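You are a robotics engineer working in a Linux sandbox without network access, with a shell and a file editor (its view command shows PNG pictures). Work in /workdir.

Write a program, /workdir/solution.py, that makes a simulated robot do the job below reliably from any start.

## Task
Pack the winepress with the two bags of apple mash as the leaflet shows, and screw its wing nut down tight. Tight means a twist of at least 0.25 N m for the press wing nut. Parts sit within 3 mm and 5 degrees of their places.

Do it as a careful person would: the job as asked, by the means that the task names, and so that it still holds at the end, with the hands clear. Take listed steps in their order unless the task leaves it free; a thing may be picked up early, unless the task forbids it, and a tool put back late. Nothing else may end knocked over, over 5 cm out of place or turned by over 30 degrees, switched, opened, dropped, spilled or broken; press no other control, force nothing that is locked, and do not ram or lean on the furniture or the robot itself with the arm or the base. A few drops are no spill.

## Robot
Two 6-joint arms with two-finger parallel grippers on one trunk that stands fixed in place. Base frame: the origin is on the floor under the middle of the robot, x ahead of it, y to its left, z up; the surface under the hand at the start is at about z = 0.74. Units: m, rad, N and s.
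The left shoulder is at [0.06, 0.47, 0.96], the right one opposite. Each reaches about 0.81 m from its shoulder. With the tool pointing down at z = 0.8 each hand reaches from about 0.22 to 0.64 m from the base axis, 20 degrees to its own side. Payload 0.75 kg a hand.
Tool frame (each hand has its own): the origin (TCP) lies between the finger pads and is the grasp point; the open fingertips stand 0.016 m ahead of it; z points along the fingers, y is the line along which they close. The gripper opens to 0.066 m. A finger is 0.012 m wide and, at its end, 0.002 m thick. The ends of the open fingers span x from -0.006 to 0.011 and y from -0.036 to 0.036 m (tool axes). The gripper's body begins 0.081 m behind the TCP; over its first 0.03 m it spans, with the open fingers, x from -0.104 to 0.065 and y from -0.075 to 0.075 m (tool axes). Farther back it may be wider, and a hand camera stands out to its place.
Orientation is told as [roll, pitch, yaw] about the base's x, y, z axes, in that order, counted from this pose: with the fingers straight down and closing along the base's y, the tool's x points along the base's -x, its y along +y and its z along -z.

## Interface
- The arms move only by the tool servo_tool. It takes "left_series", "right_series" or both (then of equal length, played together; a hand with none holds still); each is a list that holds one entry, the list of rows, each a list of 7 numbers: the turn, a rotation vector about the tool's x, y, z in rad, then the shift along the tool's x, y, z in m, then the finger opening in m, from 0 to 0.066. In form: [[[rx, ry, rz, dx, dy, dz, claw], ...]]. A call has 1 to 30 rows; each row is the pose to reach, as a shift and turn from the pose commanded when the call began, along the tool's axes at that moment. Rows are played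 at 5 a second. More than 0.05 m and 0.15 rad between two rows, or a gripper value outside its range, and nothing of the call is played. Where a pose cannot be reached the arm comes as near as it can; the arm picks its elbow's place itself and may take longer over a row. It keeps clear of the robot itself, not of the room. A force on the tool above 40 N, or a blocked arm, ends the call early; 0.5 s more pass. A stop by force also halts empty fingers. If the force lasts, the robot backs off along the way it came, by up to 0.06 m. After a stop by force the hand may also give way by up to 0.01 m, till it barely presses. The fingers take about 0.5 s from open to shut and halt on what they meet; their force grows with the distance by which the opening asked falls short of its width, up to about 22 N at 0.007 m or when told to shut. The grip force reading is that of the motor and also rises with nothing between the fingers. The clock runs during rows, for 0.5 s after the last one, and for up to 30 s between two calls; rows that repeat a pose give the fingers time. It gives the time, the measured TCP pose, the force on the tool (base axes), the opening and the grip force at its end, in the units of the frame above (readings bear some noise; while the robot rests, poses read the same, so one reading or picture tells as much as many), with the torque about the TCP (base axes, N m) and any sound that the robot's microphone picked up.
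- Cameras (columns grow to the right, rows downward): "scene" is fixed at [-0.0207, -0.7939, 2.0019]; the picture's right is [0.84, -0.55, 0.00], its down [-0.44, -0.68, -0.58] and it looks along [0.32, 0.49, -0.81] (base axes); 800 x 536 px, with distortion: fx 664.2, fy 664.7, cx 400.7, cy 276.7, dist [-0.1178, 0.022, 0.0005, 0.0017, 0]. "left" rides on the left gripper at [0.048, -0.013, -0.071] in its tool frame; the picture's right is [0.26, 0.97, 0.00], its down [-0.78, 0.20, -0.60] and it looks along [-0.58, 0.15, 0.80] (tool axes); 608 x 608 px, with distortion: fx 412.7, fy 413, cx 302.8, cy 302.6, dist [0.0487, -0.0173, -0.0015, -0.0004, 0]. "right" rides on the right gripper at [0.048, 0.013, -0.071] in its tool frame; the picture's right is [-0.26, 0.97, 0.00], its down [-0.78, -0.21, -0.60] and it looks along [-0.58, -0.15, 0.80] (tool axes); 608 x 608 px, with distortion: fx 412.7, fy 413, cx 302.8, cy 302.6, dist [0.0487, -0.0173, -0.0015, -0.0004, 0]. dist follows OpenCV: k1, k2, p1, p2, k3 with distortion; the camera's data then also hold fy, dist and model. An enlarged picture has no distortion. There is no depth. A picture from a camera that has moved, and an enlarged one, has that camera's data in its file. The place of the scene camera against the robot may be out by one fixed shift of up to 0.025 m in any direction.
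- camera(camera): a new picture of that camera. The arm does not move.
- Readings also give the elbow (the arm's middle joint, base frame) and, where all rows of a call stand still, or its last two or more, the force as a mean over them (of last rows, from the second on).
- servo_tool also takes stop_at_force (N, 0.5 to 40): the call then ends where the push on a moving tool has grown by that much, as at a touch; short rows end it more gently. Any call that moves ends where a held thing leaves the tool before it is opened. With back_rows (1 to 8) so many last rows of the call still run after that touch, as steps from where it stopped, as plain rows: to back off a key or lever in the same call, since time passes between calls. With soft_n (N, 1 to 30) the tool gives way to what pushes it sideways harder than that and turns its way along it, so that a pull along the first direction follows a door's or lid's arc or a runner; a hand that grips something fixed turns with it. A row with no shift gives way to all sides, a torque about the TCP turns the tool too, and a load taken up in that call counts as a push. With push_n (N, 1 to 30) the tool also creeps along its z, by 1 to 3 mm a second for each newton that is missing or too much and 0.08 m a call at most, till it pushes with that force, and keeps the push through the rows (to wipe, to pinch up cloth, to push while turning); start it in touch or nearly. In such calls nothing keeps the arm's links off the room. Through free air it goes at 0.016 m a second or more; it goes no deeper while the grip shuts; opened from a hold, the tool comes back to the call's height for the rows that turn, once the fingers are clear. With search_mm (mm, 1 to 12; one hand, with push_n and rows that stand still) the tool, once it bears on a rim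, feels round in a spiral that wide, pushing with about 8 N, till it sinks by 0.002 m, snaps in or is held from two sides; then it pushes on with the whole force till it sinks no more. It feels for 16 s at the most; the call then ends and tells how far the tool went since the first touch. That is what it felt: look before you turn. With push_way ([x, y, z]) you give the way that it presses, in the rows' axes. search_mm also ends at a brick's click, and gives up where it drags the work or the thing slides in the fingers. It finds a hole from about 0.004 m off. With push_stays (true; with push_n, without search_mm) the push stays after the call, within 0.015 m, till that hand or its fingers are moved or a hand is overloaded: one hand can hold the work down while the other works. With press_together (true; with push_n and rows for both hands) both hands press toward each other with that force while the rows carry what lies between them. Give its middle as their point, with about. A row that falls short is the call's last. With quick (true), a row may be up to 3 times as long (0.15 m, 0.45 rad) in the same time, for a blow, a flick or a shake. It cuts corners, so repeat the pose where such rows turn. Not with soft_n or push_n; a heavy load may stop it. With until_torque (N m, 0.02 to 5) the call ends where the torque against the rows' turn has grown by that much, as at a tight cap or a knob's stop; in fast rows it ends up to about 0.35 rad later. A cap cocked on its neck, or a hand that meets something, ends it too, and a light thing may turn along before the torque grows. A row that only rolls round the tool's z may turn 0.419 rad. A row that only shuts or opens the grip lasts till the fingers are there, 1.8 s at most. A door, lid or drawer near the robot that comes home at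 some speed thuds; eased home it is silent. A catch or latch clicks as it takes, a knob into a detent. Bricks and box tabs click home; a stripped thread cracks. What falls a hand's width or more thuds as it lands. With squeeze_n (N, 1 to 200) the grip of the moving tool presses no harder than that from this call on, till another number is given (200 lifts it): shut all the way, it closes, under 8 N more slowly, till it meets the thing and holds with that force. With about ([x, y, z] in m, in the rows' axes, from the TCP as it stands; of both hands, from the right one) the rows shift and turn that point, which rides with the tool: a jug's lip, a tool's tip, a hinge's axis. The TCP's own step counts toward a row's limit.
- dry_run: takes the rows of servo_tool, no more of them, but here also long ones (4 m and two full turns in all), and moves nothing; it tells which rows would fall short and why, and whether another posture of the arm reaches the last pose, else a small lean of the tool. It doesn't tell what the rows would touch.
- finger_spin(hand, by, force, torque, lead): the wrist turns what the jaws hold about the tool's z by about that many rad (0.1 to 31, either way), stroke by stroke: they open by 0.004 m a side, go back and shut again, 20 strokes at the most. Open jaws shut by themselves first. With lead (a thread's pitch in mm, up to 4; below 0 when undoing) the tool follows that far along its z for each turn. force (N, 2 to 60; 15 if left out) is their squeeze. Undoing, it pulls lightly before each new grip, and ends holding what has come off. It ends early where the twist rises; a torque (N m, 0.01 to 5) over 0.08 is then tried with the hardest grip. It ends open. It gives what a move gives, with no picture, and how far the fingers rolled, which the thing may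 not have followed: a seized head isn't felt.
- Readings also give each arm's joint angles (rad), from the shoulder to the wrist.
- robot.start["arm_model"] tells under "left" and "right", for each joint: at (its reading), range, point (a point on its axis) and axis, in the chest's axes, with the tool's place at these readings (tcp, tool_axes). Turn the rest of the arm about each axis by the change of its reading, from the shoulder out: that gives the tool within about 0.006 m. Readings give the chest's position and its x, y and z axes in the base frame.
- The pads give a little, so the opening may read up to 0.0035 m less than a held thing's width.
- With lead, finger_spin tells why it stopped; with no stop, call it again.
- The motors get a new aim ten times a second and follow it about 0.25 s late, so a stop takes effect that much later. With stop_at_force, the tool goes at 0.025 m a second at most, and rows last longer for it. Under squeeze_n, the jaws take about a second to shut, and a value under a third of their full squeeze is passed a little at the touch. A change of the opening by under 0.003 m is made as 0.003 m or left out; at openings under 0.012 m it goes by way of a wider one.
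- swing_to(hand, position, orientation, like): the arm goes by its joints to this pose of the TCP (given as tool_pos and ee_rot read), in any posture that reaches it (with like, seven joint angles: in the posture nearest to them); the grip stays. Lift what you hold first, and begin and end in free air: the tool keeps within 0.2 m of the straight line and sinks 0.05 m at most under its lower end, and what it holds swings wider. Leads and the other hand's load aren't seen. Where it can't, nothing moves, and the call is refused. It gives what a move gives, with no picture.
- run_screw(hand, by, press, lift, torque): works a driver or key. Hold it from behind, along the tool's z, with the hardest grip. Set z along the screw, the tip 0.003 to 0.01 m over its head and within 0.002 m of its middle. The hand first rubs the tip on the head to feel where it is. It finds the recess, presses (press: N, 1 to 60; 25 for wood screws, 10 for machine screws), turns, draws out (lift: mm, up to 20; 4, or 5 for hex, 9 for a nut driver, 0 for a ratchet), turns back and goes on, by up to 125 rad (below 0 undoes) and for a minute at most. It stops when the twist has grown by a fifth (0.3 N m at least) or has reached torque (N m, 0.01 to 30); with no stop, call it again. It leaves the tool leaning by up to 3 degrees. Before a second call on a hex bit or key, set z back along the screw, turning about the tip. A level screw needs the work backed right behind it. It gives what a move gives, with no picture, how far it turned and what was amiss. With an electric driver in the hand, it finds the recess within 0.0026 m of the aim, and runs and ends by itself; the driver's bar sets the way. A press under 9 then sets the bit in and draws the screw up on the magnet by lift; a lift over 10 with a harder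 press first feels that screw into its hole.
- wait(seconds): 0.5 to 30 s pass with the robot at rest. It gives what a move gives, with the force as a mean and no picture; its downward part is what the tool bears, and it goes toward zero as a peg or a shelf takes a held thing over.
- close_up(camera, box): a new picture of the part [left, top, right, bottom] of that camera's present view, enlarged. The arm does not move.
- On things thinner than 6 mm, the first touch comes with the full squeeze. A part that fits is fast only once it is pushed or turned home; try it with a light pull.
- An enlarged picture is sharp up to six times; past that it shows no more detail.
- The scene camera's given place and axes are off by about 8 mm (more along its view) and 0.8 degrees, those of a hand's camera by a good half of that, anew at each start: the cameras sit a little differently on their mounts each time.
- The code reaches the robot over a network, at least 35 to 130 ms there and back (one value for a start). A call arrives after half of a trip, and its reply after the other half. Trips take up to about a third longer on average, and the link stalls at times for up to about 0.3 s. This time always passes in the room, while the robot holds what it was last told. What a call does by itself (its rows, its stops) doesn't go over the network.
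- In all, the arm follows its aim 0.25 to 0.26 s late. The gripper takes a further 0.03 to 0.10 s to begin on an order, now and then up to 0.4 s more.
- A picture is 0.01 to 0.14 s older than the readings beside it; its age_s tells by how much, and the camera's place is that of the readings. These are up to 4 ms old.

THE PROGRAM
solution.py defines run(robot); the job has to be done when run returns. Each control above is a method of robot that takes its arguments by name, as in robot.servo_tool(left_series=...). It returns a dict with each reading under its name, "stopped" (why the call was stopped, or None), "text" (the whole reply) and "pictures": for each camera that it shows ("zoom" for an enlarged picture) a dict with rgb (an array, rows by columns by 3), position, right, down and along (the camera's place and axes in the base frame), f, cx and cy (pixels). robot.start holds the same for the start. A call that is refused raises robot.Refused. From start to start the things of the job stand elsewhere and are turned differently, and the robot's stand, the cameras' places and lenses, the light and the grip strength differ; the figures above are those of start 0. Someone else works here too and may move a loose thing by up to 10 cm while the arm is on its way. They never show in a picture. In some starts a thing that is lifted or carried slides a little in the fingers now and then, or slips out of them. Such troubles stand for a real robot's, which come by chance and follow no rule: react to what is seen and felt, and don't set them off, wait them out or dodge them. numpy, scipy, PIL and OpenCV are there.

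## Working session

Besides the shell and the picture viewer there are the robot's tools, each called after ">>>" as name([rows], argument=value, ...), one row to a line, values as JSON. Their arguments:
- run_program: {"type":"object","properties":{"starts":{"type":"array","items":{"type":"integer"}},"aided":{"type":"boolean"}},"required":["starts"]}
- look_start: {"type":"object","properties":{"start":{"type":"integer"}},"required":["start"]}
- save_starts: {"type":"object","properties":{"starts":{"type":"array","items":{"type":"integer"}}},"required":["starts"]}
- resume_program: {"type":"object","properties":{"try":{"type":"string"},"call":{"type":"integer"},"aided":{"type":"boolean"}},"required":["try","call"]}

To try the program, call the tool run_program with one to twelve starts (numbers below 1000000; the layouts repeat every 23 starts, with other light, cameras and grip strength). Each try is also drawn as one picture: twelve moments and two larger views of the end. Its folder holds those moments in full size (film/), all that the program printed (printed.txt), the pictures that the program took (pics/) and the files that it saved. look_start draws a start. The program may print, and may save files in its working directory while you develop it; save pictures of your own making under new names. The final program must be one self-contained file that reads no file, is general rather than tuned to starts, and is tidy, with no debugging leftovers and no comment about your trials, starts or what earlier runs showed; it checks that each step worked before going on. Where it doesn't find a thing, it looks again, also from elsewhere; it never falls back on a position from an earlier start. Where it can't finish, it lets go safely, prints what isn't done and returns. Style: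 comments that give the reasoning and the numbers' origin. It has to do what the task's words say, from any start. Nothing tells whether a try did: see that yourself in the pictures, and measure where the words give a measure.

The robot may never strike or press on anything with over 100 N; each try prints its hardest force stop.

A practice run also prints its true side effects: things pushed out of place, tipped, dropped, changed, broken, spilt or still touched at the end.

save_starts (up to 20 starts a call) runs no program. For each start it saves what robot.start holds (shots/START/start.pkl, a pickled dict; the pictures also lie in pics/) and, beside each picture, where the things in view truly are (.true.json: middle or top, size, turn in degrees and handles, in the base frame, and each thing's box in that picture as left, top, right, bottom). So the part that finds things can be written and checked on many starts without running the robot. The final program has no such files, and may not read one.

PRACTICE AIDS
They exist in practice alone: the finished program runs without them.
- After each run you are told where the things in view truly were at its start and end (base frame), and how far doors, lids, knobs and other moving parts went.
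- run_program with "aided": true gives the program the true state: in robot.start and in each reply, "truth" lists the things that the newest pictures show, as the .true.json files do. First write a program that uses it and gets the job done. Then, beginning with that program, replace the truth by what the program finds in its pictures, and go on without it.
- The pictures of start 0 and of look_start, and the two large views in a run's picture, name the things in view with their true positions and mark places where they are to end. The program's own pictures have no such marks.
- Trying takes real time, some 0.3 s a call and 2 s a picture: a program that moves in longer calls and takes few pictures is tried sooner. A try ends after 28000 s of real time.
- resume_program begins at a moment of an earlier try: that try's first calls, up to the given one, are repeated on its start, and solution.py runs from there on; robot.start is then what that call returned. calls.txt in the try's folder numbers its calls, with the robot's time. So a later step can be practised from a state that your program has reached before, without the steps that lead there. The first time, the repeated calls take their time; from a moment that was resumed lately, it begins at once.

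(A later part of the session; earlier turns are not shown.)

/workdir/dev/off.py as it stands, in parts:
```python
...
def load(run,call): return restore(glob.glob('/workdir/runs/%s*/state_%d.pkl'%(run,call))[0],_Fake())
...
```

View /tmp/m.png

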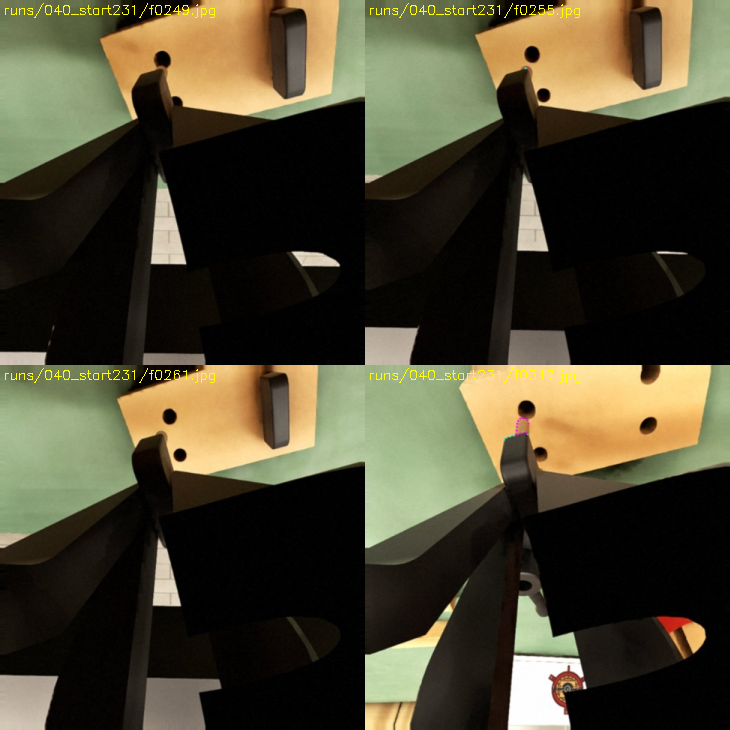

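```bash
cd /workdir && grep -n -B14 -A8 "blocked" runs/040_start235/log.txt | cut -c1-240; sed -n 1085,1098p runs/040_start235/calls.txt | cut -c1-260
```

```text
355-[1067 1540] PUT f496 block True 277 0.88 <0.5 -0.4 0.0 | 0.0 0.0 -0.1> TRUE ? real 1172
356-[1067 1540] PUT f498 block True 148 0.97 <-0.4 0.8 0.0 | 0.0 -0.0 2.0> TRUE ? real 1173
357-[1067 1540] PUT f500 block True 257 0.95 <0.2 0.2 -0.0 | -0.0 -0.0 0.2> TRUE ? real 1175
358-[1067 1540] PUT f502 basket half True 485 0.82 <-0.6 0.0 -0.0 | 0.0 0.0 -0.1> TRUE ? real 1178
359-[1067 1540] PUT f504 pin True 56 0.71 <1.1 0.3 -0.0 | -0.0 0.0 -0.2> TRUE ? real 1181
360-[1067 1540] PUT f506 pin True 115 0.91 <-0.9 0.0 -0.0 | 0.0 -0.0 -0.9> TRUE ? real 1183
361-[1067 1540] PUT f508 basket half True 906 0.87 <0.8 0.5 -0.0 | -0.0 0.0 0.1> TRUE ? real 1185
362-[1067 1540] CHECKED
363-[1067 1540] checkpoint 1067
364-[1068 1540] PICK wing nut right [ 0.74 -0.32  0.76] site [ 0.  0. 22.] lean 44 
365-[1071 1555]   locate f509 wing nut 191 0.95 err ?
366-[1073 1557]   locate f510 wing nut 484 0.93 err ?
367-[1079 1563]   locate f511 wing nut 784 0.93 err ?
368-[1091 1576]   load f512 True 0.93 slid <0.1 -0.0 -1.3 | -0.1 -0.1 -1.1> err ? f486 720 0.82 fix [ 0.  -0.1 -0.2] 0.20 w 31.2 F [11.8  0.6 -9.6]
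369:[1093 1581] STOPPED servo_tool stopped in row 6 (right hand): the arm was blocked; the commanded pose is now the measured one
370:[1093 1581] TROUBLE f512 the right arm was stopped: stopped in row 6 (right hand): the arm was blocked; the commanded pose is now the measured one
371-[1097 1585]   load f513 True 0.92 slid <0.4 -0.2 -0.8 | -3.4 -4.4 0.7> err ?  w 30.8 F [ 4.3  1.6 -6.7]
372-[1099 1589]   load f514 True 0.91 slid <0.5 -0.2 -0.8 | -3.6 -4.5 0.9> err ?  w 30.8 F [ 3.2  1.5 -6.3]
373-[1105 1597]   locate f515 wing nut 214 0.96 err ?
374-[1105 1597] SET DOWN True
375-[1113 1605] survey done; missing [] cpu 172
376-[1113 1605] checkpoint 1113
377-[1114 1605] PICK wing nut right [ 0.53 -0.13  0.76] site [ 0.  0. 22.] lean 36 
378-[1116 1611]   locate f518 wing nut 207 0.93 err ?
1085 1570.5 s servo_tool
1086 1572.1 s servo_tool
1087 1573.2 s servo_tool
1088 1574.2 s servo_tool
1089 1575.2 s servo_tool
1090 1576.2 s servo_tool
1091 1576.3 s camera
1092 1579.2 s servo_tool
1093 1581.0 s servo_tool
1094 1581.8 s swing_to
1095 1583.0 s servo_tool
1096 1584.7 s servo_tool
1097 1584.8 s camera
1098 1589.1 s servo_tool
```

```bash
cd /workdir && cat src/50_arm.py src/60_room.py
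```

```text
# ---------------------------------------------------------------- the arms

# Link lengths, the upper arm's kink and the joints' ranges (less a margin), from robot.start["arm_model"].
# The wrist's pitch is kept from straight, where its two rolls could not be told apart.
UPPER, FORE, HAND, KINK = 0.30594, 0.3, 0.2, 0.1974
LOWEST = np.array([-2.9, -1.7, 0.62, -2.6, 0.22, -2.98])
HIGHEST = np.array([2.9, 1.17, 2.95, 2.6, 2.12, 2.98])
RESERVE = np.array([[0.15, 0.1, 0.2, 0.3, 0.15, 0.05], [0.15, 0.04, 0.04, 0.3, 0.04, 0.05]])
WIDE_OPEN = 0.066
EMPTY = 3 * MM                      # shut fingers that read less hold nothing
BEARING = 11                        # N: friction alone reads less
COUNT = 0.00153                     # one step of a joint's encoder, rad
STIFFNESS = np.array([100, 300, 220, 30, 60, 30])       # N m / rad, roughly, from leaning on a stop


class Trouble(Exception):
    """A step did not work out; the caller may try it again."""


def forward(q):
    """Elbow, wrist and tool pose, counted from the shoulder, for joint angles [..., 6]."""
    waist = about(2, q[..., 0])
    elbow = UPPER * (waist @ about(1, q[..., 1] + KINK))[..., 2]
    fore = waist @ about(1, q[..., 1] + q[..., 2])
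    wrist = elbow + FORE * fore[..., 2]
    rot = fore @ about(2, q[..., 3]) @ about(1, q[..., 4]) @ about(2, q[..., 5])
    return elbow, wrist, pose(wrist + HAND * rot[..., 2], rot)


def inverse(tool):
    """The joint angles for tool poses; a pose out of reach gives a straight elbow."""
    x, y, z = np.moveaxis(tool[..., :3, 3] - HAND * tool[..., :3, 2], -1, 0)
    bend = np.arccos(np.clip((x * x + y * y + z * z - UPPER ** 2 - FORE ** 2) / (2 * UPPER * FORE), -1, 1))
    waist = np.arctan2(y, x)
    lean = np.arctan2(np.hypot(x, y), z) - np.arctan2(FORE * np.sin(bend), UPPER + FORE * np.cos(bend))
    m = about(1, -lean - bend) @ about(2, -waist) @ tool[..., :3, :3]
    return np.stack([waist, lean - KINK, bend + KINK, np.arctan2(m[..., 1, 2], m[..., 0, 2]),
                     np.arccos(np.clip(m[..., 2, 2], -1, 1)), np.arctan2(m[..., 2, 1], -m[..., 2, 0])], -1)


def jacobian(q):
    """How the TCP shifts with each joint."""
    tools = forward(q + np.vstack([np.zeros(6), 1e-5 * np.eye(6)]))[2]
    return (tools[1:, :3, 3] - tools[0, :3, 3]).T / 1e-5


def reachable(q, reserve=0.0):
    """`reserve` is the share of RESERVE that may be drawn on."""
    return ((q > LOWEST - reserve * RESERVE[0]) & (q < HIGHEST + reserve * RESERVE[1])).all(-1)


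def strides(q):
    """The steps between postures, each as a share of what one row may move."""
    tool = forward(q)[2]
    cosine = ((tool[1:, :3, :3] * tool[:-1, :3, :3]).sum((1, 2)) - 1) / 2
    return np.maximum(norm(np.diff(tool[:, :3, 3], axis=0)) / 0.05, np.arccos(np.clip(cosine, -1, 1)) / 0.15)


def between(path, spacing):
    """The path through joint space, filled in so that no joint steps farther than `spacing`."""
    legs = [np.linspace(a, b, int(abs(b - a).max() / spacing) + 2)[1:] for a, b in zip(path, path[1:])]
    return np.vstack([path[:1], *legs])


class Arm:
    """One arm: where its tool truly is for a reading, and how to get it to a pose despite friction.
    Joint angles are kept as read, mirrored for the left arm so that one model serves both."""

    def __init__(self, robot, name):
        self.robot, self.name, self.side = robot, name, 1 if name == "left" else -1
        self.mirror = np.array([-self.side, 1, 1, -self.side, 1, -self.side])
        self.shoulder = pose((0.06, 0.47 * self.side, 0.96))
        # Parked, the hand is over the plinth. From there it can swing on, folded so as to pass the pole
        # at the plinth's back, and stretch out behind the robot.
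        self.parked, *self.retreat = np.array([(-1.7 * self.side, -0.4, 1.97, 0, 1.57, 0), (-2.8 * self.side, -0.4, 1.97, 0, 1.57, 0),
                                               (-2.8 * self.side, 0.35, 1.5, 0, 1.1, 0)])
        self.read(robot.start)
        stated = Rotation.from_euler("xyz", robot.start[name + "_ee_rot"]).as_matrix() @ np.diag([-1, 1, -1])
        self.given_mount = inv(pose(robot.start[name + "_tool_pos"], stated)) @ stated_pose(robot.start["pictures"][name])
        # What the readings get wrong: six joint offsets, the pose of the base, that of the camera.
        self.errors, self.sightings = np.zeros(18), []
        self.fix = np.eye(4)                # what the latest picture adds to that, good only nearby
        self.opening, self.load, self.grip = WIDE_OPEN, None, np.eye(4)
        self.goal, self.way, self.learnt = self.q.copy(), np.zeros(6), np.zeros((2, 6))
        self.palm, self.sent, self.twin = palm_shape(self.side), None, None
        self.anchored = self.watching = False

    def read(self, reply):
        self.q = np.array(reply[self.name + "_joint angles"])[[0, 1, 3, 4, 5, 6]] * self.mirror
        self.width, self.force = reply[self.name + "_width"], np.array(reply[self.name + "_wrist_force"])

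    # -- the calibrated model

    @property
    def base(self):
        return self.fix @ self.shoulder @ step(self.errors[6:12])

    @property
    def mount(self):
        return self.given_mount @ step(self.errors[12:])

    def tool(self, q=None):
        return self.base @ forward((self.q if q is None else q) + self.errors[:6])[2]

    def joints(self, tool):
        return inverse(inv(self.base) @ tool) - self.errors[:6]

    def calibrate(self):
        """Fit the errors to the sightings: (reading, camera pose, information), where a sighting
        without a reading is that of the camera against its own fingers."""
        spread = np.r_[[0.05] * 6, 0.03, 0.03, 0.004, 0.006, 0.006, 0.03, [0.007] * 3, [0.012] * 3]
        floor = np.diag(np.r_[[0.5 * MM] * 3, [0.1 * DEG] * 3] ** 2)
        roots = [np.linalg.inv(np.linalg.cholesky(np.linalg.inv(information + np.eye(6)) + floor))
                 for _, _, information in self.sightings]

        def misses(e):
            base, mount = self.shoulder @ step(e[6:12]), self.given_mount @ step(e[12:])
            rows = [root @ step_of(inv(seen) @ (mount if q is None else base @ forward(q + e[:6])[2] @ mount))
                    for (q, seen, _), root in zip(self.sightings, roots)]
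            return np.concatenate(rows + [e / spread])

        self.errors = least_squares(misses, self.errors, x_scale=spread, loss="soft_l1", f_scale=2.0).x
        self.fix = np.eye(4)
        return norm(misses(self.errors)[:-18].reshape(-1, 6))

    def fingers(self, frame, shapes=FAT_FINGERS, rough=None, width=None):
        return [Body(shapes[side], frame @ flat(y=side * (width or self.width) / 2), rough=rough) for side in (1, -1)]

    def bodies(self, q=None, width=None):
        """The arm as the other one has to reckon with it, and as it may stand in a camera's way."""
        q = self.q if q is None else q
        tool, (elbow, wrist, _) = self.tool(q), forward(q + self.errors[:6])
        chain = [*apply(self.base, [(0, 0, -0.2), (0, 0, 0), elbow, wrist]), apply(tool, (0, 0, -0.15))]
        parts = self.fingers(tool, width=width) + [Body(self.palm, tool)]
        for a, b in zip(chain, chain[1:]):
            axis = unit(b - a)
            across = unit(np.cross(axis, (0.6, 0.8, 0.01)))
            parts.append(Body(limb_shape(round(norm(b - a), 2)), pose(a, np.c_[across, np.cross(axis, across), axis])))
        return parts

    # -- moving

    def lead(self, q, way):
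        """How far the command has to run ahead of joints that move the given way (-1 or 1 each).
        Sag and friction were measured by stepping the joints to and fro; at the shoulder both
        grow with the weight's moment. What a move shows beyond that is kept in `learnt`."""
        elbow, wrist, _ = forward(q)
        moment = 6.7 * UPPER * np.sin(q[1] + KINK) + 10.9 * np.hypot(*wrist[:2])
        sag = np.array([0, 0.002 + 0.0032 * moment, 0.0055, 0, 0, 0])
        friction = np.array([0.003, 0.005 + 0.0011 * moment, 0.008, 0.003, 0.004, 0.003])
        return way * friction - sag + self.learnt[(way > 0).astype(int), np.arange(6)]

    def anchor(self):
        """Rows count from the commanded pose, which is not told at the start or after a stop.
        A swing to where the arm already is makes it known."""
        self.goal, self.way = self.q.copy(), np.zeros(6)
        self.learnt[:] = 0
        aim = self.q + self.lead(self.q, self.way)
        self.sent = self.shoulder @ forward(aim)[2]
        angles = Rotation.from_matrix(self.sent[:3, :3] @ np.diag([-1, 1, -1])).as_euler("xyz")
        try:
            self.read(self.robot.swing_to(hand=self.name, position=self.sent[:3, 3].tolist(), orientation=angles.tolist(),
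                                          like=np.insert(aim * self.mirror, 2, 0).tolist()))
            self.anchored = True
        except self.robot.Refused:
            self.anchored = False

    def play(self, tools, **options):
        """Send commanded poses as rows. Returns why the robot stopped, if it did."""
        for first in range(0, len(tools), 30):
            rows = [np.r_[np.roll(step_of(inv(self.sent) @ t), 3), self.opening].tolist() for t in tools[first:first + 30]]
            try:
                reply = self.robot.servo_tool(**{self.name + "_series": [rows]}, **options)
            except self.robot.Refused as refusal:
                return str(refusal)
            self.read(reply)
            self.twin.read(reply)           # an arm that holds still creeps by millimetres
            self.sent = tools[first:first + 30][-1]
            if reply["stopped"] or "out of reach" in reply["text"]:
                self.goal, self.way, self.anchored = self.q.copy(), np.zeros(6), False
                self.sent = self.shoulder @ forward(self.q)[2]
                return reply["stopped"]
        return None

    def follow(self, path, pace=0.8, free=True, **options):
        """Run through joint waypoints, easing in and out. `pace` is a share of the top speed; a
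        move that is not `free` may end in touch, so its end says nothing about friction."""
        fine = between(np.vstack([self.goal, path]), 0.02)
        run = np.r_[0, np.cumsum(strides(fine) + 1e-9)]
        count = int(run[-1] / pace + 2 * min(run[-1] / pace, 1)) + 1
        speeds = np.minimum(np.minimum(np.arange(count) + 1, count - np.arange(count)), 3)
        stations = np.stack([np.interp(np.cumsum(speeds) / speeds.sum() * run[-1], run, joint) for joint in fine.T], 1)
        aims, turned_at, before = [inverse(inv(self.shoulder) @ self.sent)], self.q.copy(), self.q
        self.learnt *= np.exp(-run[-1] / 20)
        for q in stations:
            going = abs(q - turned_at) > 0.6 * COUNT
            self.way, turned_at = np.where(going, np.sign(q - turned_at), self.way), np.where(going, q, turned_at)
            aim = q + self.lead(q, self.way)
            aims += list(np.linspace(aims[-1], aim, int(strides(np.array([aims[-1], aim]))[0] / 0.96) + 2)[1:])
        stopped = self.play(self.shoulder @ forward(np.array(aims[1:] + aims[-1:]))[2], **options)
        if stopped:
            raise Trouble(f"the {self.name} arm was stopped: {stopped}")
        self.goal, short = stations[-1], stations[-1] - self.q
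        if not self.anchored or free and abs(short).max() > 0.045:      # more than friction: the command was cut short
            self.anchor()
            if abs(short).max() > 0.08:
                raise Trouble(f"the {self.name} arm fell short of its goal")
        elif free:
            moved, row = abs(self.q - before) > 1.5 * COUNT, (self.way > 0).astype(int)
            self.learnt[row, np.arange(6)] += np.clip(short, -0.01, 0.01)
            self.learnt[1 - row, np.arange(6)] += 0.5 * moved * np.clip(short, -0.01, 0.01)
            self.learnt = np.clip(self.learnt, -0.025, 0.025)

    def line(self, end, start=None):
        """Joint waypoints for a straight move of the tool, or None if it can't be made."""
        start = self.tool(self.goal) if start is None else start
        shift, swing = end[:3, 3] - start[:3, 3], turn_of(end[:3, :3] @ start[:3, :3].T)
        shares = np.linspace(0, 1, int(max(norm(shift) / 0.01, norm(swing) / 0.05)) + 2)[:, None]
        path = self.joints(pose(start[:3, 3] + shares * shift, Rotation.from_rotvec(shares * swing).as_matrix() @ start[:3, :3]))
        return path if reachable(path, 1).all() and abs(np.diff(path, axis=0)).max() < 0.5 else None

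    def slide_to(self, end, pace=0.3, within=None, free=True, bearing=BEARING):
        """Move the tool straight to a pose and, if asked, creep on till it reads `within` of it
        or bears on something with that force."""
        path = self.line(end)
        if path is None:
            raise Trouble(f"the {self.name} arm can't reach there")
        self.follow(path[1:], pace, free)
        for _ in range(4 if within else 0):
            miss = step_of(inv(end) @ self.tool())
            if norm(miss[:3]) + 0.04 * norm(miss[3:]) < within or norm(self.force) > bearing:
                break
            self.follow(path[-1:], pace)

    def set_fingers(self, opening, **options):
        self.opening = float(np.clip(opening, 0, WIDE_OPEN))
        self.play(np.array([self.sent] * 3), **options)


# ---------------------------------------------------------------- keeping clear

WIDE = 16 * MM                      # berth on the way from one spot to another
SNUG = 1.2 * MM                     # least gap beside a finger that pictures guide
LEVERS = np.array([0.5, 0.5, 0.35, 0.15, 0.2, 0.08])    # roughly how far the hand goes for each joint's radian


def to_segment(points, a, b):
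    along = b - a
    share = ((points - a) * along).sum(-1, keepdims=True) / ((along * along).sum(-1, keepdims=True) + 1e-12)
    return norm(points - a - np.clip(share, 0, 1) * along)


def carry(tools, points):
    return (points @ np.swapaxes(tools[:, :3, :3], 1, 2) + tools[:, None, :3, 3]).astype(np.float32)


def gaps_to(points, bodies, far):
    """For points [pose, point, xyz]: each pose's least distance from the bodies, up to `far`."""
    gap, centres = np.full(points.shape[:2], far), points.mean(1)
    spans = norm(points - centres[:, None]).max(1)
    for body in bodies:
        shape = body.shape
        close = np.flatnonzero(norm(centres - apply(body.pose, shape.middle)) < spans + shape.radius + far)
        local = (points[close] - body.pose[:3, 3].astype(np.float32)) @ body.pose[:3, :3].astype(np.float32)
        rows, columns = np.nonzero((abs(local - shape.middle) < shape.half + far).all(2))
        for part in (slice(k, k + 8000) for k in range(0, len(rows), 8000)):
            cells = close[rows[part]], columns[part]
            gap[cells] = np.minimum(gap[cells], shape.distance(local[rows[part], columns[part]]))
    return gap.min(1)


class Room:
    """Everything that one arm must not touch: bodies, the table, the walls and the robot itself."""

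    def __init__(self, arm, bodies, area):
        self.arm, self.bodies, self.area = arm, bodies, area

    def gaps(self, points, bodies, far):
        x, y, z = np.moveaxis(points, -1, 0)
        # Walls stand behind and to the left of the table; the robot's plinth is 0.09 higher than it.
        room = np.minimum.reduce([z - TABLE, self.area[1] - x, np.maximum(self.area[3] + 0.02 - y, 0.2 - x),
                                  np.maximum(z - TABLE - 0.09, x - 0.2)])
        return np.minimum(room.min(1), gaps_to(points, bodies, far))

    def clearance(self, q, opening, grip=None, shape=None, between_fingers=(), fine=True, far=WIDE + 2 * MM):
        """The least gap for each posture. The hand's body and the arm, which pictures don't guide,
        count as fatter than they are. `shape` rides in the hand at the pose `grip`."""
        arm, spacing = self.arm, (4 if fine else 9) * MM
        elbow, wrist, tools = forward(q + arm.errors[:6])
        elbow, wrist, tools = apply(arm.base, elbow), apply(arm.base, wrist), arm.base @ tools
        points = [part[side].cloud(step_size) + (0, side * opening / 2, 0) for side in (1, -1)
                  for part, step_size in ((FINGER_TIPS, spacing), (FINGERS, 2 * spacing))]
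        if shape is not None:
            points.append(apply(grip, shape.cloud(9 * MM)))
        limbs = np.stack([*np.linspace(elbow, wrist, 9), wrist + 0.04 * tools[:, :3, 2]], 1)
        everything = self.bodies + list(between_fingers)
        fingers = carry(tools, np.vstack(points))
        gap = [self.gaps(fingers, self.bodies, far), np.where(gaps_to(fingers, between_fingers, MM) > 0, far, -far),
               self.gaps(carry(tools, arm.palm.cloud(14 * MM)), everything, far + 6 * MM) - 6 * MM,
               self.gaps(limbs.astype(np.float32), everything, far + 0.042) - 0.042]
        hand = carry(tools, np.vstack([arm.palm.cloud(30 * MM), *(p[::6] for p in points)]))
        shoulder = arm.base[:3, 3]
        for a, b, radius in ((shoulder - 0.2 * UP, shoulder, 0.09), (shoulder, elbow[:, None], 0.05)):
            gap.append(to_segment(hand, a, b).min(1) - radius)
        # The housing behind the hand swings close to the forearm; that gap is known well.
        housing = carry(tools, arm.palm.pieces[2])
        gap.append(np.where(to_segment(housing, elbow[:, None], wrist[:, None]).min(1) > 0.036, far, -far))
        return np.min(gap, 0)

    def waypoints(self, ends, count, chance):
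        """Postures near either end or on the way between: the hand raised, drawn aside and turned.
        Most of them keep upright what is upright at the ends."""
        share = np.clip(chance.uniform(-0.8, 1.8, (count, 1)), 0, 1)
        q, ups = ends[0] + share * (ends[1] - ends[0]), self.arm.tool(ends)[:, 2, :3]
        tools = self.arm.tool(q)
        up = np.einsum("nij,nj->ni", tools[:, :3, :3], unit(ups[0] + share * (ups[1] - ups[0])))
        shifts = chance.normal(0, 0.4, (count, 3)) + 0.7 * UP - 0.3 * tools[:, :3, 2]
        shifts[::4, 2] = 0                      # for a way out from under something
        shifts *= 0.02 + 0.26 * chance.random((count, 1)) ** 2
        swings = chance.normal(0, 1.5, (count, 3)) * norm(shifts)[:, None] * (chance.random((count, 3)) ** 3 + UP)
        rots = (Rotation.from_rotvec(swings) * Rotation.from_rotvec(np.cross(up, UP))).as_matrix() @ tools[:, :3, :3]
        others = self.arm.joints(pose(tools[:, :3, 3] + shifts, rots))
        return others[reachable(others) & (abs(others - q).max(1) < 1.3)]

    def nearby(self, path, count, size, chance):
        """Postures scattered about a path, most of them lower than it."""
        fine = between(path, 0.02)
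        tools = self.arm.tool(fine[chance.integers(len(fine), size=count)])
        swings = Rotation.from_rotvec(chance.normal(0, size, (count, 3)) * (1, 1, 4)).as_matrix()
        others = self.arm.joints(pose(tools[:, :3, 3] + size * (chance.normal(0, 0.7, (count, 3)) - 0.6 * UP), swings @ tools[:, :3, :3]))
        return others[reachable(others)]

    def leg_costs(self, nodes):
        """For each two nodes, of which the first two are the ends: the length of the leg between them.
        With a load it counts the more, the more that tips and the farther it would fall."""
        arm, lengths = self.arm, norm((nodes[:, None] - nodes) * LEVERS)
        if not arm.load:
            return lengths + 0.03
        risk, ups = 1, arm.tool(nodes[:2])[:, 2, :3]
        for share in (0.12, 0.37):
            tools = arm.tool(nodes[:, None] + share * (nodes - nodes[:, None]))
            x, _, z = np.moveaxis((tools @ np.r_[apply(arm.grip, arm.load.shape.middle), 1])[..., :3], -1, 0)
            part = (norm(tools[..., 2, :3] - ups.mean(0)) / (12 * DEG)) ** 2
            part += (z - TABLE) / 0.04 * (1 + 4 * np.exp(np.minimum(self.area[0] - x, 0.03) / 0.04))
            risk = risk + (part + part.T) / 4
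        return lengths * risk / 4 + 0.04

    def route(self, goal, berth=WIDE):
        """Straight legs in joint space from the arm's present goal to another."""
        arm, ends, chance = self.arm, np.array([self.arm.goal, goal]), np.random.default_rng(0)
        load = (arm.grip, arm.load.shape) if arm.load else (None, None)
        opening, end_tools = arm.width if arm.load else arm.opening, arm.tool(ends)
        end_gaps = self.clearance(ends, opening, *load, fine=False, far=berth)
        end_gaps = np.minimum(end_gaps - MM, 0.6 * end_gaps)

        def clear(q):
            # Near either end the gap need only grow from what it is there. Elsewhere empty
            # fingers stay above the tallest loose part, wherever that may have been put.
            tools = arm.tool(q)
            away = norm(tools[:, None, :3, 3] - end_tools[:, :3, 3]) + 0.06 * norm(norm(tools[:, None, :3, :3] - end_tools[:, :3, :3]))
            floor = np.minimum((end_tools[:, 2, 3] - 0.004 + 0.3 * away).min(1), TABLE + 0.12)
            good = tools[:, 2, 3] > (TABLE if arm.load else floor)
            need = np.minimum((end_gaps + 0.12 * away).min(1), berth)
            for part in np.array_split(np.flatnonzero(good), good.sum() // 64 + 1) if good.any() else ():
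                good[part] = self.clearance(q[part], opening, *load, fine=False, far=berth + 2 * MM) >= need[part]
            return good

        def cheapest_way(nodes, tries):
            """(cost, path) through the nodes. A leg is checked only once the best way uses it,
            and a snag on it also counts against the legs near it."""
            @lru_cache(None)
            def snag(a, b):
                for spacing in (0.15, 0.025):
                    leg = between(nodes[[a, b]], spacing)
                    hits = leg[~clear(leg)]
                    if len(hits):
                        return hits[len(hits) // 2]

            nodes = np.vstack([ends, nodes[clear(nodes)]])
            plain = self.leg_costs(nodes)
            cost = plain.copy()
            for _ in range(tries):
                before, stops = dijkstra(cost, indices=0, return_predecessors=True)[1], [1]
                while stops[0] > 0:
                    stops.insert(0, before[stops[0]])
                if stops[0] < 0:
                    break
                leg = next((leg for leg in zip(stops, stops[1:]) if snag(*leg) is not None), None)
                if leg is None:
                    return plain[stops[:-1], stops[1:]].sum(), nodes[stops]
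                miss = to_segment(snag(*leg) * LEVERS, nodes[:, None] * LEVERS, nodes * LEVERS)
                cost += 0.3 * np.exp(-(miss / 0.03) ** 2)
                cost[leg] = np.inf
            return np.inf, None

        for count in (100, 250, 400, 400):
            best = cheapest_way(self.waypoints(ends, count, chance), count // 2)
            if best[0] < np.inf:
                for size in (0.06, 0.04, 0.025) if arm.load else ():
                    other = cheapest_way(np.vstack([best[1][1:-1], self.nearby(best[1], 150, size, chance)]), 30)
                    best = min(best, other, key=lambda way: way[0])
                return best[1][1:]
            berth *= 1 if count < 400 else 0.6
        raise Trouble(f"no clear way for the {arm.name} arm")
```

```bash
cd /workdir && cat dev/off.py; python3 - <<'E'
import pickle,numpy as np
np.set_printoptions(precision=3,suppress=True,linewidth=200)
m=pickle.load(open('runs/040_start235/moves.pkl','rb'))
for x in m:
    if 1078<=x[-1]<=1100: print(x[-1],x[0],'from',x[1],'goal',x[2],'got',x[4],x[6],x[8])
E
ls runs/040_start235/pics | grep -E "^10(8|9)" | head -30
```

```text
# offline: load src + hook, restore a checkpoint
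import os,sys,glob,time
os.environ['OPENBLAS_NUM_THREADS']='1'
os.makedirs('/tmp/off_start0',exist_ok=True); os.chdir('/tmp/off_start0')
for f in sorted(glob.glob('/workdir/src/*.py'))+['/workdir/dev/hook.py']: exec(compile(open(f).read(),f,'exec'))
class _Fake:
    start={}; Refused=Exception
def load(run,call): return restore(glob.glob('/workdir/runs/%s*/state_%d.pkl'%(run,call))[0],_Fake())
def desc(kind,k):
    g=kind.grasps[k]; return 'site%s z%s x%s'%((apply(g,PAD)/MM).round(),g[:3,2].round(2),g[:3,0].round(1))
1078 right from [ 0.068  1.11   0.88   0.812  0.682 -1.248] goal [ 0.066  1.113  0.881  0.819  0.683 -1.255] got [ 0.068  1.11   0.887  0.838  0.675 -1.272] None [ 0.2 -0.5  0.8]
1080 right from [ 0.068  1.11   0.887  0.838  0.675 -1.272] goal [ 0.066  1.114  0.879  0.82   0.684 -1.257] got [ 0.068  1.112  0.89   0.838  0.675 -1.272] None [-0.6  0.3  0.5]
1081 right from [ 0.068  1.112  0.89   0.838  0.675 -1.272] goal [ 0.066  1.114  0.879  0.82   0.684 -1.257] got [ 0.065  1.114  0.885  0.824  0.689 -1.262] None [-4.7  0.3  1.1]
1082 right from [ 0.065  1.114  0.885  0.824  0.689 -1.262] goal [ 0.066  1.114  0.879  0.82   0.684 -1.257] got [ 0.068  1.115  0.871  0.806  0.686 -1.244] None [-4.3 -0.2  0.9]
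1083 right from [ 0.068  1.115  0.871  0.806  0.686 -1.244] goal [ 0.066  1.114  0.879  0.82   0.684 -1.257] got [ 0.066  1.115  0.871  0.82   0.681 -1.253] None [ 4.   0.3 -1.5]
1084 right from [ 0.066  1.115  0.871  0.82   0.681 -1.253] goal [ 0.066  1.114  0.879  0.82   0.684 -1.257] got [ 0.066  1.114  0.881  0.822  0.688 -1.258] None [ 4.7 -0.4 -2.2]
1086 right from [ 0.065  1.114  0.883  0.824  0.689 -1.264] goal [ 0.066  1.077  0.89   0.797  0.702 -1.228] got [ 0.066  1.105  0.887  0.792  0.7   -1.225] wing nut [ 8.3  1.9 -3.8]
1087 right from [ 0.066  1.105  0.887  0.792  0.7   -1.225] goal [ 0.066  1.077  0.89   0.797  0.702 -1.228] got [ 0.066  1.1    0.899  0.798  0.698 -1.234] wing nut [11.6  0.9 -3.4]
1088 right from [ 0.066  1.1    0.899  0.798  0.698 -1.234] goal [ 0.066  1.077  0.89   0.797  0.702 -1.228] got [ 0.066  1.098  0.895  0.799  0.709 -1.229] wing nut [ 6.   0.4 -9.2]
1089 right from [ 0.066  1.098  0.895  0.799  0.709 -1.229] goal [ 0.066  1.077  0.89   0.797  0.702 -1.228] got [ 0.066  1.098  0.892  0.799  0.7   -1.23 ] wing nut [ 5.7 -0.3 -9.2]
1090 right from [ 0.066  1.098  0.892  0.799  0.7   -1.23 ] goal [ 0.066  1.077  0.89   0.797  0.702 -1.228] got [ 0.066  1.098  0.892  0.801  0.696 -1.234] wing nut [11.8  0.6 -9.6]
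1092 right from [ 0.066  1.098  0.892  0.801  0.696 -1.234] goal [ 0.158  0.884  1.263  0.846  0.487 -1.193] got [ 0.15   0.923  1.248  0.846  0.482 -1.192] wing nut [10.3  1.4 -9.1]
1096 right from [ 0.197  0.911  1.246  0.757  0.525 -1.094] goal [ 0.197  0.874  1.251  0.721  0.549 -1.053] got [ 0.197  0.89   1.257  0.714  0.553 -1.049] wing nut [ 4.3  1.6 -6.7]
1098 right from [ 0.197  0.89   1.257  0.714  0.553 -1.049] goal [ 0.442  0.746  1.527  0.982  0.628 -1.615] got [ 0.445  0.749  1.531  0.97   0.625 -1.609] wing nut [ 3.2  1.5 -6.3]
1100 right from [ 0.445  0.749  1.531  0.97   0.625 -1.609] goal [ 0.443  0.778  1.522  1.009  0.611 -1.645] got [ 0.44   0.773  1.522  1.021  0.609 -1.662] wing nut [-2.5 -1.  -2.3]
1081_left.json
1081_left.png
1082_right.json
1082_right.png
1088_left.json
1088_left.png
1089_right.json
1089_right.png
108_left.json
108_left.png
1095_left.json
1095_left.png
1096_right.json
1096_right.png
1098_left.json
1098_left.png
1099_right.json
1099_right.png
109_right.json
109_right.png
```

```bash
cd /workdir && grep -E "PUT f[0-9]+ (bag|basket)|TOOK|STRAIGHT|TROUBLE|PICK|CHECKED|centred|pressed" runs/040_start238/log.txt | cut -c1-130 | sed -e 's/TRUE ? real.*//' -e 's/true ?//' | head -130
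```

```text
[58 139] PICK bag right [0.43 0.08 0.77] site [30. 21. 50.] lean 35 
[110 204]  pressed <-0.7 0.1 0.5 | 0.0 0.1 -0.0> 
[110 204]  centred <-0.7 0.1 0.5 | 0.0 0.1 -0.0> 
[117 210] PUT f85 bag True 443 0.99 <-1.6 -0.1 0.0 | -0.0 -0.0 0.1> 
[118 210] PICK bag right [ 0.35 -0.23  0.77] site [31.  0. 50.] lean 1 
[145 265] PICK bag right [ 0.33 -0.21  0.77] site [ 30. -21.  56.] lean 20 
[197 341]  pressed <1.9 0.0 1.6 | 0.9 -0.3 -0.3> 
[204 347]  centred <-0.3 -1.1 3.7 | 0.8 -0.6 0.1> 
[211 353] PUT f115 bag True 299 0.88 <-1.3 -3.0 0.0 | 0.0 -0.0 0.1> 
[212 353] PICK bag right [ 0.5  -0.16  0.84] site [ 30. -21.  56.] lean 20 
[236 387]  centred <-0.4 -1.3 4.0 | 1.0 -0.5 0.1> 
[243 393] PUT f129 bag True 383 0.97 <-0.3 -2.8 0.0 | -0.0 -0.0 0.3> 
[243 393] SET STRAIGHT
[244 393] PICK bag right [ 0.5  -0.16  0.84] site [ 30. -21.  56.] lean 20 
[295 449]  centred <-1.8 -0.4 0.9 | 0.1 -0.3 -0.2> 
[302 454] PUT f149 bag True 324 0.90 <-2.1 -1.8 0.0 | -0.0 -0.0 -0.3> 
[302 454] SET STRAIGHT
[303 454] PICK bag right [ 0.5  -0.16  0.84] site [ 30. -21.  56.] lean 20 
[333 490]  centred <-0.6 -0.4 2.5 | 0.3 -0.8 0.1> 
[340 496] PUT f165 bag True 322 0.89 <-0.3 -2.0 0.0 | 0.0 -0.0 0.1> 
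[340 496] SET STRAIGHT
[350 521] PUT f169 bag True 212 0.92 <-1.1 0.3 0.0 | -0.0 -0.0 -0.2> 
[350 521] PUT f171 bag True 253 0.97 <0.1 -3.0 0.0 | -0.0 0.0 -0.2> 
[350 521] CHECKED
[351 521] PICK bag right [ 0.5  -0.16  0.84] site [ 30. -21.  56.] lean 20 
[392 564]  centred <-0.1 0.1 2.2 | 0.6 -0.7 0.0> 
[399 571] PUT f189 bag True 376 0.91 <-0.9 -2.0 0.0 | 0.0 -0.0 -0.1> 
[399 571] SET STRAIGHT
[407 590] PUT f193 bag True 218 0.90 <-1.3 0.2 -0.0 | 0.0 -0.0 0.3> 
[407 590] PUT f195 bag True 194 0.98 <-0.7 -2.7 0.0 | -0.0 0.0 -0.4> 
[407 590] CHECKED
[408 590] PICK basket half right [ 0.6  -0.58  0.78] site [ 61. -12.  86.] lean 36 
[468 662]  pressed <0.1 0.3 1.1 | 0.1 0.1 -0.2> 
[468 662]  centred <0.1 0.3 1.1 | 0.1 0.1 -0.2> 
[475 668] PUT f224 basket half True 1423 0.83 <-0.4 0.4 0.3 | -0.0 -0.3 -0.7> 
[476 668] PICK basket half left [0.59 0.01 0.79] site [61. 12. 86.] lean 52 
[512 728] TROUBLE disturbed
[524 749] PICK basket half right [ 0.37 -0.05  0.79] site [61. 12. 86.] lean 28 
[602 831]  pressed <-1.1 -0.1 0.6 | 0.2 0.2 -0.3> 
[627 850]  centred <1.1 -0.0 1.2 | 0.2 0.8 -0.2> 
[634 856] PUT f306 basket half True 1223 0.83 <0.3 -0.5 0.2 | -0.1 0.0 -0.1> 
[648 899] PUT f310 bag True 120 0.85 <-2.6 0.6 0.0 | -0.0 -0.0 1.7> 
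[648 899] PUT f312 bag True 165 0.94 <-1.1 -2.7 0.0 | 0.0 -0.0 -0.4> 
[648 899] PUT f314 basket half True 1036 0.84 <-0.4 -0.3 0.1 | -0.0 -0.1 -0.7> 
[648 899] PUT f316 basket half True 1207 0.83 <0.1 0.4 0.1 | 0.0 -0.0 0.2> 
[648 899] CHECKED
[649 899] PICK basket half right [ 0.51 -0.16  0.84] site [ 61. -12.  86.] lean 28 
[677 950] TOOK OFF basket half
[678 950] PICK basket half right [ 0.43 -0.16  0.84] site [ 61. -12.  86.] lean 28 
[706 1007] TOOK OFF basket half
[707 1007] PICK bag right [ 0.5  -0.16  0.84] site [ 30. -21.  56.] lean 20 
[737 1052]  centred <-0.1 -0.2 2.1 | 1.0 0.5 -0.0> 
[744 1058] PUT f350 bag True 336 0.90 <0.2 -2.3 0.0 | -0.0 -0.0 0.4> 
[744 1058] SET STRAIGHT
[753 1075] PUT f354 bag True 210 0.93 <-1.3 -0.2 0.0 | 0.0 -0.0 -0.5> 
[753 1075] PUT f356 bag True 174 0.97 <0.5 -1.9 0.0 | 0.0 0.0 0.0> 
[753 1075] CHECKED
[754 1075] PICK basket half right [ 0.39 -0.05  0.79] site [ 61. -12.  86.] lean 28 
[802 1152]  pressed <-1.1 -0.1 0.7 | -0.1 0.0 -0.2> 
[824 1168]  centred <-0.7 1.1 2.4 | -0.6 0.2 -0.1> 
[831 1174] PUT f389 basket half True 1421 0.86 <-0.3 -0.4 0.2 | 0.0 -0.0 -0.6> 
[832 1174] PICK basket half right [ 0.57 -0.25  0.79] site [ 61. -12.  86.] lean 36 
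[896 1246]  pressed <1.2 -1.0 0.9 | -0.0 -0.1 -0.4> 
[903 1252]  centred <-0.3 -0.5 2.4 | -0.1 0.1 0.0> 
[910 1258] PUT f425 basket half True 1367 0.83 <-1.0 -0.8 0.2 | -0.0 -0.2 -0.2> 
[919 1275] PUT f429 bag True 155 0.86 <-1.8 -0.1 0.0 | 0.0 -0.0 -0.5> 
[919 1275] PUT f431 bag True 130 0.90 <0.1 -2.0 0.0 | 0.0 -0.0 0.2> 
[919 1275] PUT f433 basket half True 1108 0.85 <-1.0 -1.6 0.1 | 0.0 -0.0 -0.5> 
[919 1275] PUT f435 basket half True 1088 0.82 <-0.7 0.1 0.1 | 0.0 -0.0 -0.5> 
[919 1275] CHECKED
[920 1275] PICK pin right [ 0.35 -0.31  0.77] site [ 0.  0. 13.] lean 0 
[967 1346]  pressed <1.8 1.3 0.6 | 0.3 -1.6 0.3> 
[973 1351]  centred <0.8 0.2 3.9 | 0.1 -2.6 0.0> 
[981 1357] PICK pin right [ 0.47 -0.23  0.88] site [ 0.  0. 13.] lean 10 
[1019 1404]  centred <0.1 -0.8 2.2 | 0.9 1.3 0.0> 
[1026 1410] SET STRAIGHT
[1027 1410] PICK pin right [ 0.33 -0.36  0.77] site [ 0.  0. 13.] lean 28 
[1091 1494]  pressed <0.9 -0.1 0.6 | -0.4 0.3 0.0> 
[1098 1500]  centred <0.1 0.0 2.1 | -0.2 -0.5 -0.2> 
[1117 1532] PUT f512 bag True 124 0.80 <-2.8 -1.4 0.0 | 0.0 -0.0 -3.0> 
[1117 1532] PUT f514 bag True 146 0.96 <-0.4 -2.4 0.0 | -0.0 -0.0 0.1> 
[1117 1532] PUT f516 basket half True 995 0.82 <-0.5 0.2 -0.0 | -0.0 0.0 0.1> 
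[1117 1532] PUT f518 basket half True 1057 0.81 <-0.3 -0.0 0.0 | 0.0 -0.0 0.4> 
[1117 1532] CHECKED
[1118 1532] PICK pin right [ 0.47 -0.23  0.88] site [ 0.  0. 12.] lean 60 
[1149 1587] TOOK OFF pin
[1163 1610] PICK pin left [ 0.47 -0.08  0.88] site [ 0.  0. 12.] lean 60 
[1191 1669] TOOK OFF pin
[1204 1690] PICK basket half right [ 0.51 -0.16  0.84] site [ 61. -12.  86.] lean 28 
[1241 1772] TOOK OFF basket half
[1242 1772] PICK basket half right [ 0.43 -0.16  0.84] site [ 61. -12.  86.] lean 28 
[1277 1846] TOOK OFF basket half
[1278 1846] PICK bag right [ 0.44 -0.16  0.84] site [30. 21. 56.] lean 28 
[1308 1882]  centred <-0.1 0.3 0.9 | 0.4 -0.9 -0.2> 
[1315 1887] PUT f654 bag True 358 0.99 <-0.3 0.5 0.0 | 0.0 -0.0 -0.0> 
[1315 1887] SET STRAIGHT
[1324 1911] PUT f658 bag True 193 0.89 <-0.5 0.7 0.0 | -0.0 -0.0 -0.6> 
[1324 1911] PUT f660 bag True 197 0.97 <0.6 -2.5 0.0 | -0.0 0.0 0.2> 
[1324 1911] CHECKED
[1325 1911] PICK basket half right [ 0.37 -0.03  0.78] site [ 61. -12.  86.] lean 28 
[1395 2010]  pressed <1.1 -0.3 0.5 | 0.0 0.1 0.2> 
[1401 2015]  centred <-0.2 -0.4 2.8 | 0.1 0.0 0.0> 
[1408 2021] PUT f693 basket half True 1406 0.83 <-0.2 -0.4 0.3 | -0.1 -0.1 0.1> 
[1409 2021] PICK basket half right [ 0.33 -0.19  0.79] site [ 61. -12.  86.] lean 36 
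[1474 2116]  pressed <-0.9 0.4 0.9 | 0.1 -0.0 0.3> 
[1477 2118]  centred <0.3 0.1 2.9 | -0.1 0.1 0.0> 
[1484 2124] PUT f734 basket half True 1644 0.81 <-1.3 0.2 0.4 | 0.1 -0.2 0.2> 
[1493 2141] PUT f738 bag True 167 0.87 <-0.8 0.4 0.0 | -0.0 -0.0 -0.6> 
[1493 2141] PUT f740 bag True 182 0.93 <0.2 -2.2 0.0 | 0.0 -0.0 0.1> 
[1493 2141] PUT f742 basket half True 1071 0.84 <-1.3 -0.4 0.1 | 0.0 -0.0 0.2> 
[1493 2141] PUT f744 basket half True 1126 0.81 <-0.3 -0.1 0.1 | -0.0 -0.0 0.2> 
[1493 2141] CHECKED
[1494 2141] PICK pin right [ 0.53 -0.29  0.74] site [ 0.  5. 10.] lean 28 
[1534 2206]  pressed <0.1 -0.7 0.4 | -0.1 -0.0 0.4> 
[1539 2210]  centred <0.2 -0.6 1.5 | -0.0 0.1 -0.0> 
[1580 2281] PICK pin left [0.44 0.05 0.74] site [ 0. -5. 10.] lean 24 
[1623 2342]  pressed <-0.6 -0.1 0.1 | -0.4 1.0 0.2> 
[1623 2342]  centred <-0.5 0.2 0.1 | -0.4 1.0 1.0> 
[1640 2378] PUT f826 bag True 135 0.82 <-1.1 0.7 0.0 | -0.0 -0.0 -0.4> 
[1640 2378] PUT f828 bag True 134 0.93 <-0.4 -2.2 0.0 | 0.0 -0.0 0.1> 
[1640 2378] PUT f830 basket half True 1029 0.80 <-1.1 -0.0 0.0 | -0.0 -0.0 -0.3> 
[1640 2378] PUT f832 basket half True 1168 0.84 <-0.1 -0.1 0.0 | 0.0 -0.0 0.1> 
[1640 2378] CHECKED
[1641 2378] PICK board left [0.32 0.21 0.75] site [28.  0. 24.] lean 0 
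[1668 2434] PICK board right [0.33 0.03 0.76] site [28. 12. 24.] lean 28 
[1717 2493]  pressed <-0.5 -1.2 0.8 | -0.5 0.1 -0.1> 
[1724 2498]  centred <-0.8 0.3 3.1 | -0.7 0.2 -0.1> 
[1732 2504] PICK board left [0.55 0.27 0.75] site [28.  0. 24.] lean 0 
[1759 2564] PICK board right [0.39 0.05 0.76] site [ 28. -12.  24.] lean 28 
[1768 2579] TROUBLE f877 the board is not where it was
```

```bash
cd /workdir && awk -F'[][ ]' '$2>=212 && $2<=400' runs/040_start238/log.txt | cut -c1-200 | sed -e 's/TRUE ? real.*//' -e 's/true ?//' -e 's/err ?//'
```

```text
[212 353] PICK bag right [ 0.5  -0.16  0.84] site [ 30. -21.  56.] lean 20 
[215 361]   locate f117 bag 83 1.00 
[220 366]   locate f119 bag 189 0.99 
[224 370]   locate f121 bag 304 0.98 
[227 381]   watch True [  1. 134. 134.]
[229 381]   load f123 True 0.97 slid <-0.2 -0.3 -0.7 | 1.2 -0.0 -0.3>  f122 265 0.98 fix [-0.6 -0.3 -1.4] 0.26 w 41.2 F [-1.1  0.1 -3.7]
[236 387]   load f125 True 0.95 slid <-0.1 -0.5 -0.9 | 1.2 -0.1 -0.4>  f124 269 0.97 fix [-0.1 -0.6 -1.5] 0.21 w 41.2 F [ 3.1  1.9 -3.9]
[236 387]  centred <-0.4 -1.3 4.0 | 1.0 -0.5 0.1> 
[243 393] PUT f129 bag True 383 0.97 <-0.3 -2.8 0.0 | -0.0 -0.0 0.3> 
[243 393] SET STRAIGHT
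[243 393] checkpoint 243
[244 393] PICK bag right [ 0.5  -0.16  0.84] site [ 30. -21.  56.] lean 20 
[248 405]   locate f131 bag 85 0.98 
[254 411]   locate f133 bag 191 0.98 
[260 417]   locate f135 bag 303 0.99 
[265 427]   watch True [ -8. 229.  44.]
[267 427]   load f137 True 0.86 slid <-0.3 0.6 -0.5 | -0.6 -0.0 0.5>  f136 273 0.98 fix [-0.3 -0.5 -1.6] 0.14 w 41.2 F [ 0.  -0.2  4.3]
[274 432]   load f139 True 0.90 slid <-0.3 0.7 -0.4 | 0.2 0.2 0.3>  f138 280 0.98 fix [-0.6 -0.2 -1.9] 0.20 w 41.2 F [-2.8 -1.6 -1.7]
[281 438]   load f141 True 0.91 slid <-0.4 0.8 -0.7 | 0.5 0.3 0.3>  f140 274 0.97 fix [-0.4 -0.9 -1.5] 0.22 w 41.2 F [ 0.1 -0.1 -4.1]
[288 443]   load f143 True 0.88 slid <-0.5 0.7 -0.6 | 1.2 0.4 -0.1>  f142 277 0.98 fix [-0.7 -0.6 -2.1] 0.28 w 41.2 F [ 1.1 -0.1 -1.5]
[295 449]   load f145 True 0.88 slid <-0.4 0.6 -0.7 | 0.5 0.4 0.0>  f144 276 0.98 fix [-0.8 -0.8 -2.1] 0.35 w 41.2 F [-4.1 -3.5  1.5]
[295 449]  centred <-1.8 -0.4 0.9 | 0.1 -0.3 -0.2> 
[302 454] PUT f149 bag True 324 0.90 <-2.1 -1.8 0.0 | -0.0 -0.0 -0.3> 
[302 454] SET STRAIGHT
[302 454] checkpoint 302
[303 454] PICK bag right [ 0.5  -0.16  0.84] site [ 30. -21.  56.] lean 20 
[306 463]   locate f151 bag 84 0.95 
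[312 469]   locate f153 bag 189 0.96 
[315 472]   locate f155 bag 305 0.98 
[317 479]   watch True [-50. 178.  82.]
[319 479]   load f157 True 0.89 slid <-0.1 0.4 -1.2 | 0.2 -0.1 -0.0>  f156 274 0.98 fix [-0.6 -0.8 -1.4] 0.25 w 41.2 F [0.9 0.  0.5]
[326 484]   load f159 True 0.89 slid <-0.3 0.6 -1.1 | 0.5 0.1 0.2>  f158 271 0.99 fix [-0.6 -0.8 -1.4] 0.25 w 41.2 F [ 2.4  0.6 -4.3]
[333 490]   load f161 True 0.87 slid <-0.5 0.8 -0.9 | 1.1 0.4 0.2>  f160 275 0.98 fix [-0.3 -1.  -1.6] 0.22 w 41.2 F [-3.3 -1.8 -2.1]
[333 490]  centred <-0.6 -0.4 2.5 | 0.3 -0.8 0.1> 
[340 496] PUT f165 bag True 322 0.89 <-0.3 -2.0 0.0 | 0.0 -0.0 0.1> 
[340 496] SET STRAIGHT
[340 496] checkpoint 340
[350 521] EXAMINE [ 0.47 -0.16  0.87] 3
[350 521] PUT f169 bag True 212 0.92 <-1.1 0.3 0.0 | -0.0 -0.0 -0.2> 
[350 521] PUT f171 bag True 253 0.97 <0.1 -3.0 0.0 | -0.0 0.0 -0.2> 
[350 521] CHECKED
[350 521] checkpoint 350
[351 521] PICK bag right [ 0.5  -0.16  0.84] site [ 30. -21.  56.] lean 20 
[354 528]   locate f173 bag 84 1.00 
[360 534]   locate f175 bag 191 0.99 
[366 540]   locate f177 bag 304 0.99 
[373 552]   watch True [-21. 185.  71.]
[375 552]   load f179 True 0.92 slid <-0.6 1.3 1.0 | 0.1 0.0 -0.1>  f178 277 0.97 fix [-0.6 -0.6 -1.7] 0.16 w 42.0 F [-2.  -1.2  2.5]
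[382 558]   load f181 True 0.92 slid <-0.6 1.5 1.3 | 0.7 0.0 -0.1>  f180 280 0.97 fix [-0.7 -0.5 -1.7] 0.16 w 42.0 F [-2.5 -1.4 -2.4]
[389 563]   load f183 True 0.92 slid <-0.7 1.6 1.5 | 1.1 0.1 -0.2>  f182 281 0.99 fix [-0.6 -0.8 -1.5] 0.21 w 42.0 F [ 2.   1.1 -3.7]
[392 564]   load f185 True 0.93 slid <-0.7 1.6 1.5 | 1.3 0.2 -0.2>  f184 279 0.99 fix [-0.7 -0.7 -1.1] 0.20 w 42.0 F [ 3.8  2.1 -3.8]
[392 564]  centred <-0.1 0.1 2.2 | 0.6 -0.7 0.0> 
[399 571] PUT f189 bag True 376 0.91 <-0.9 -2.0 0.0 | 0.0 -0.0 -0.1> 
[399 571] SET STRAIGHT
[399 571] checkpoint 399
```

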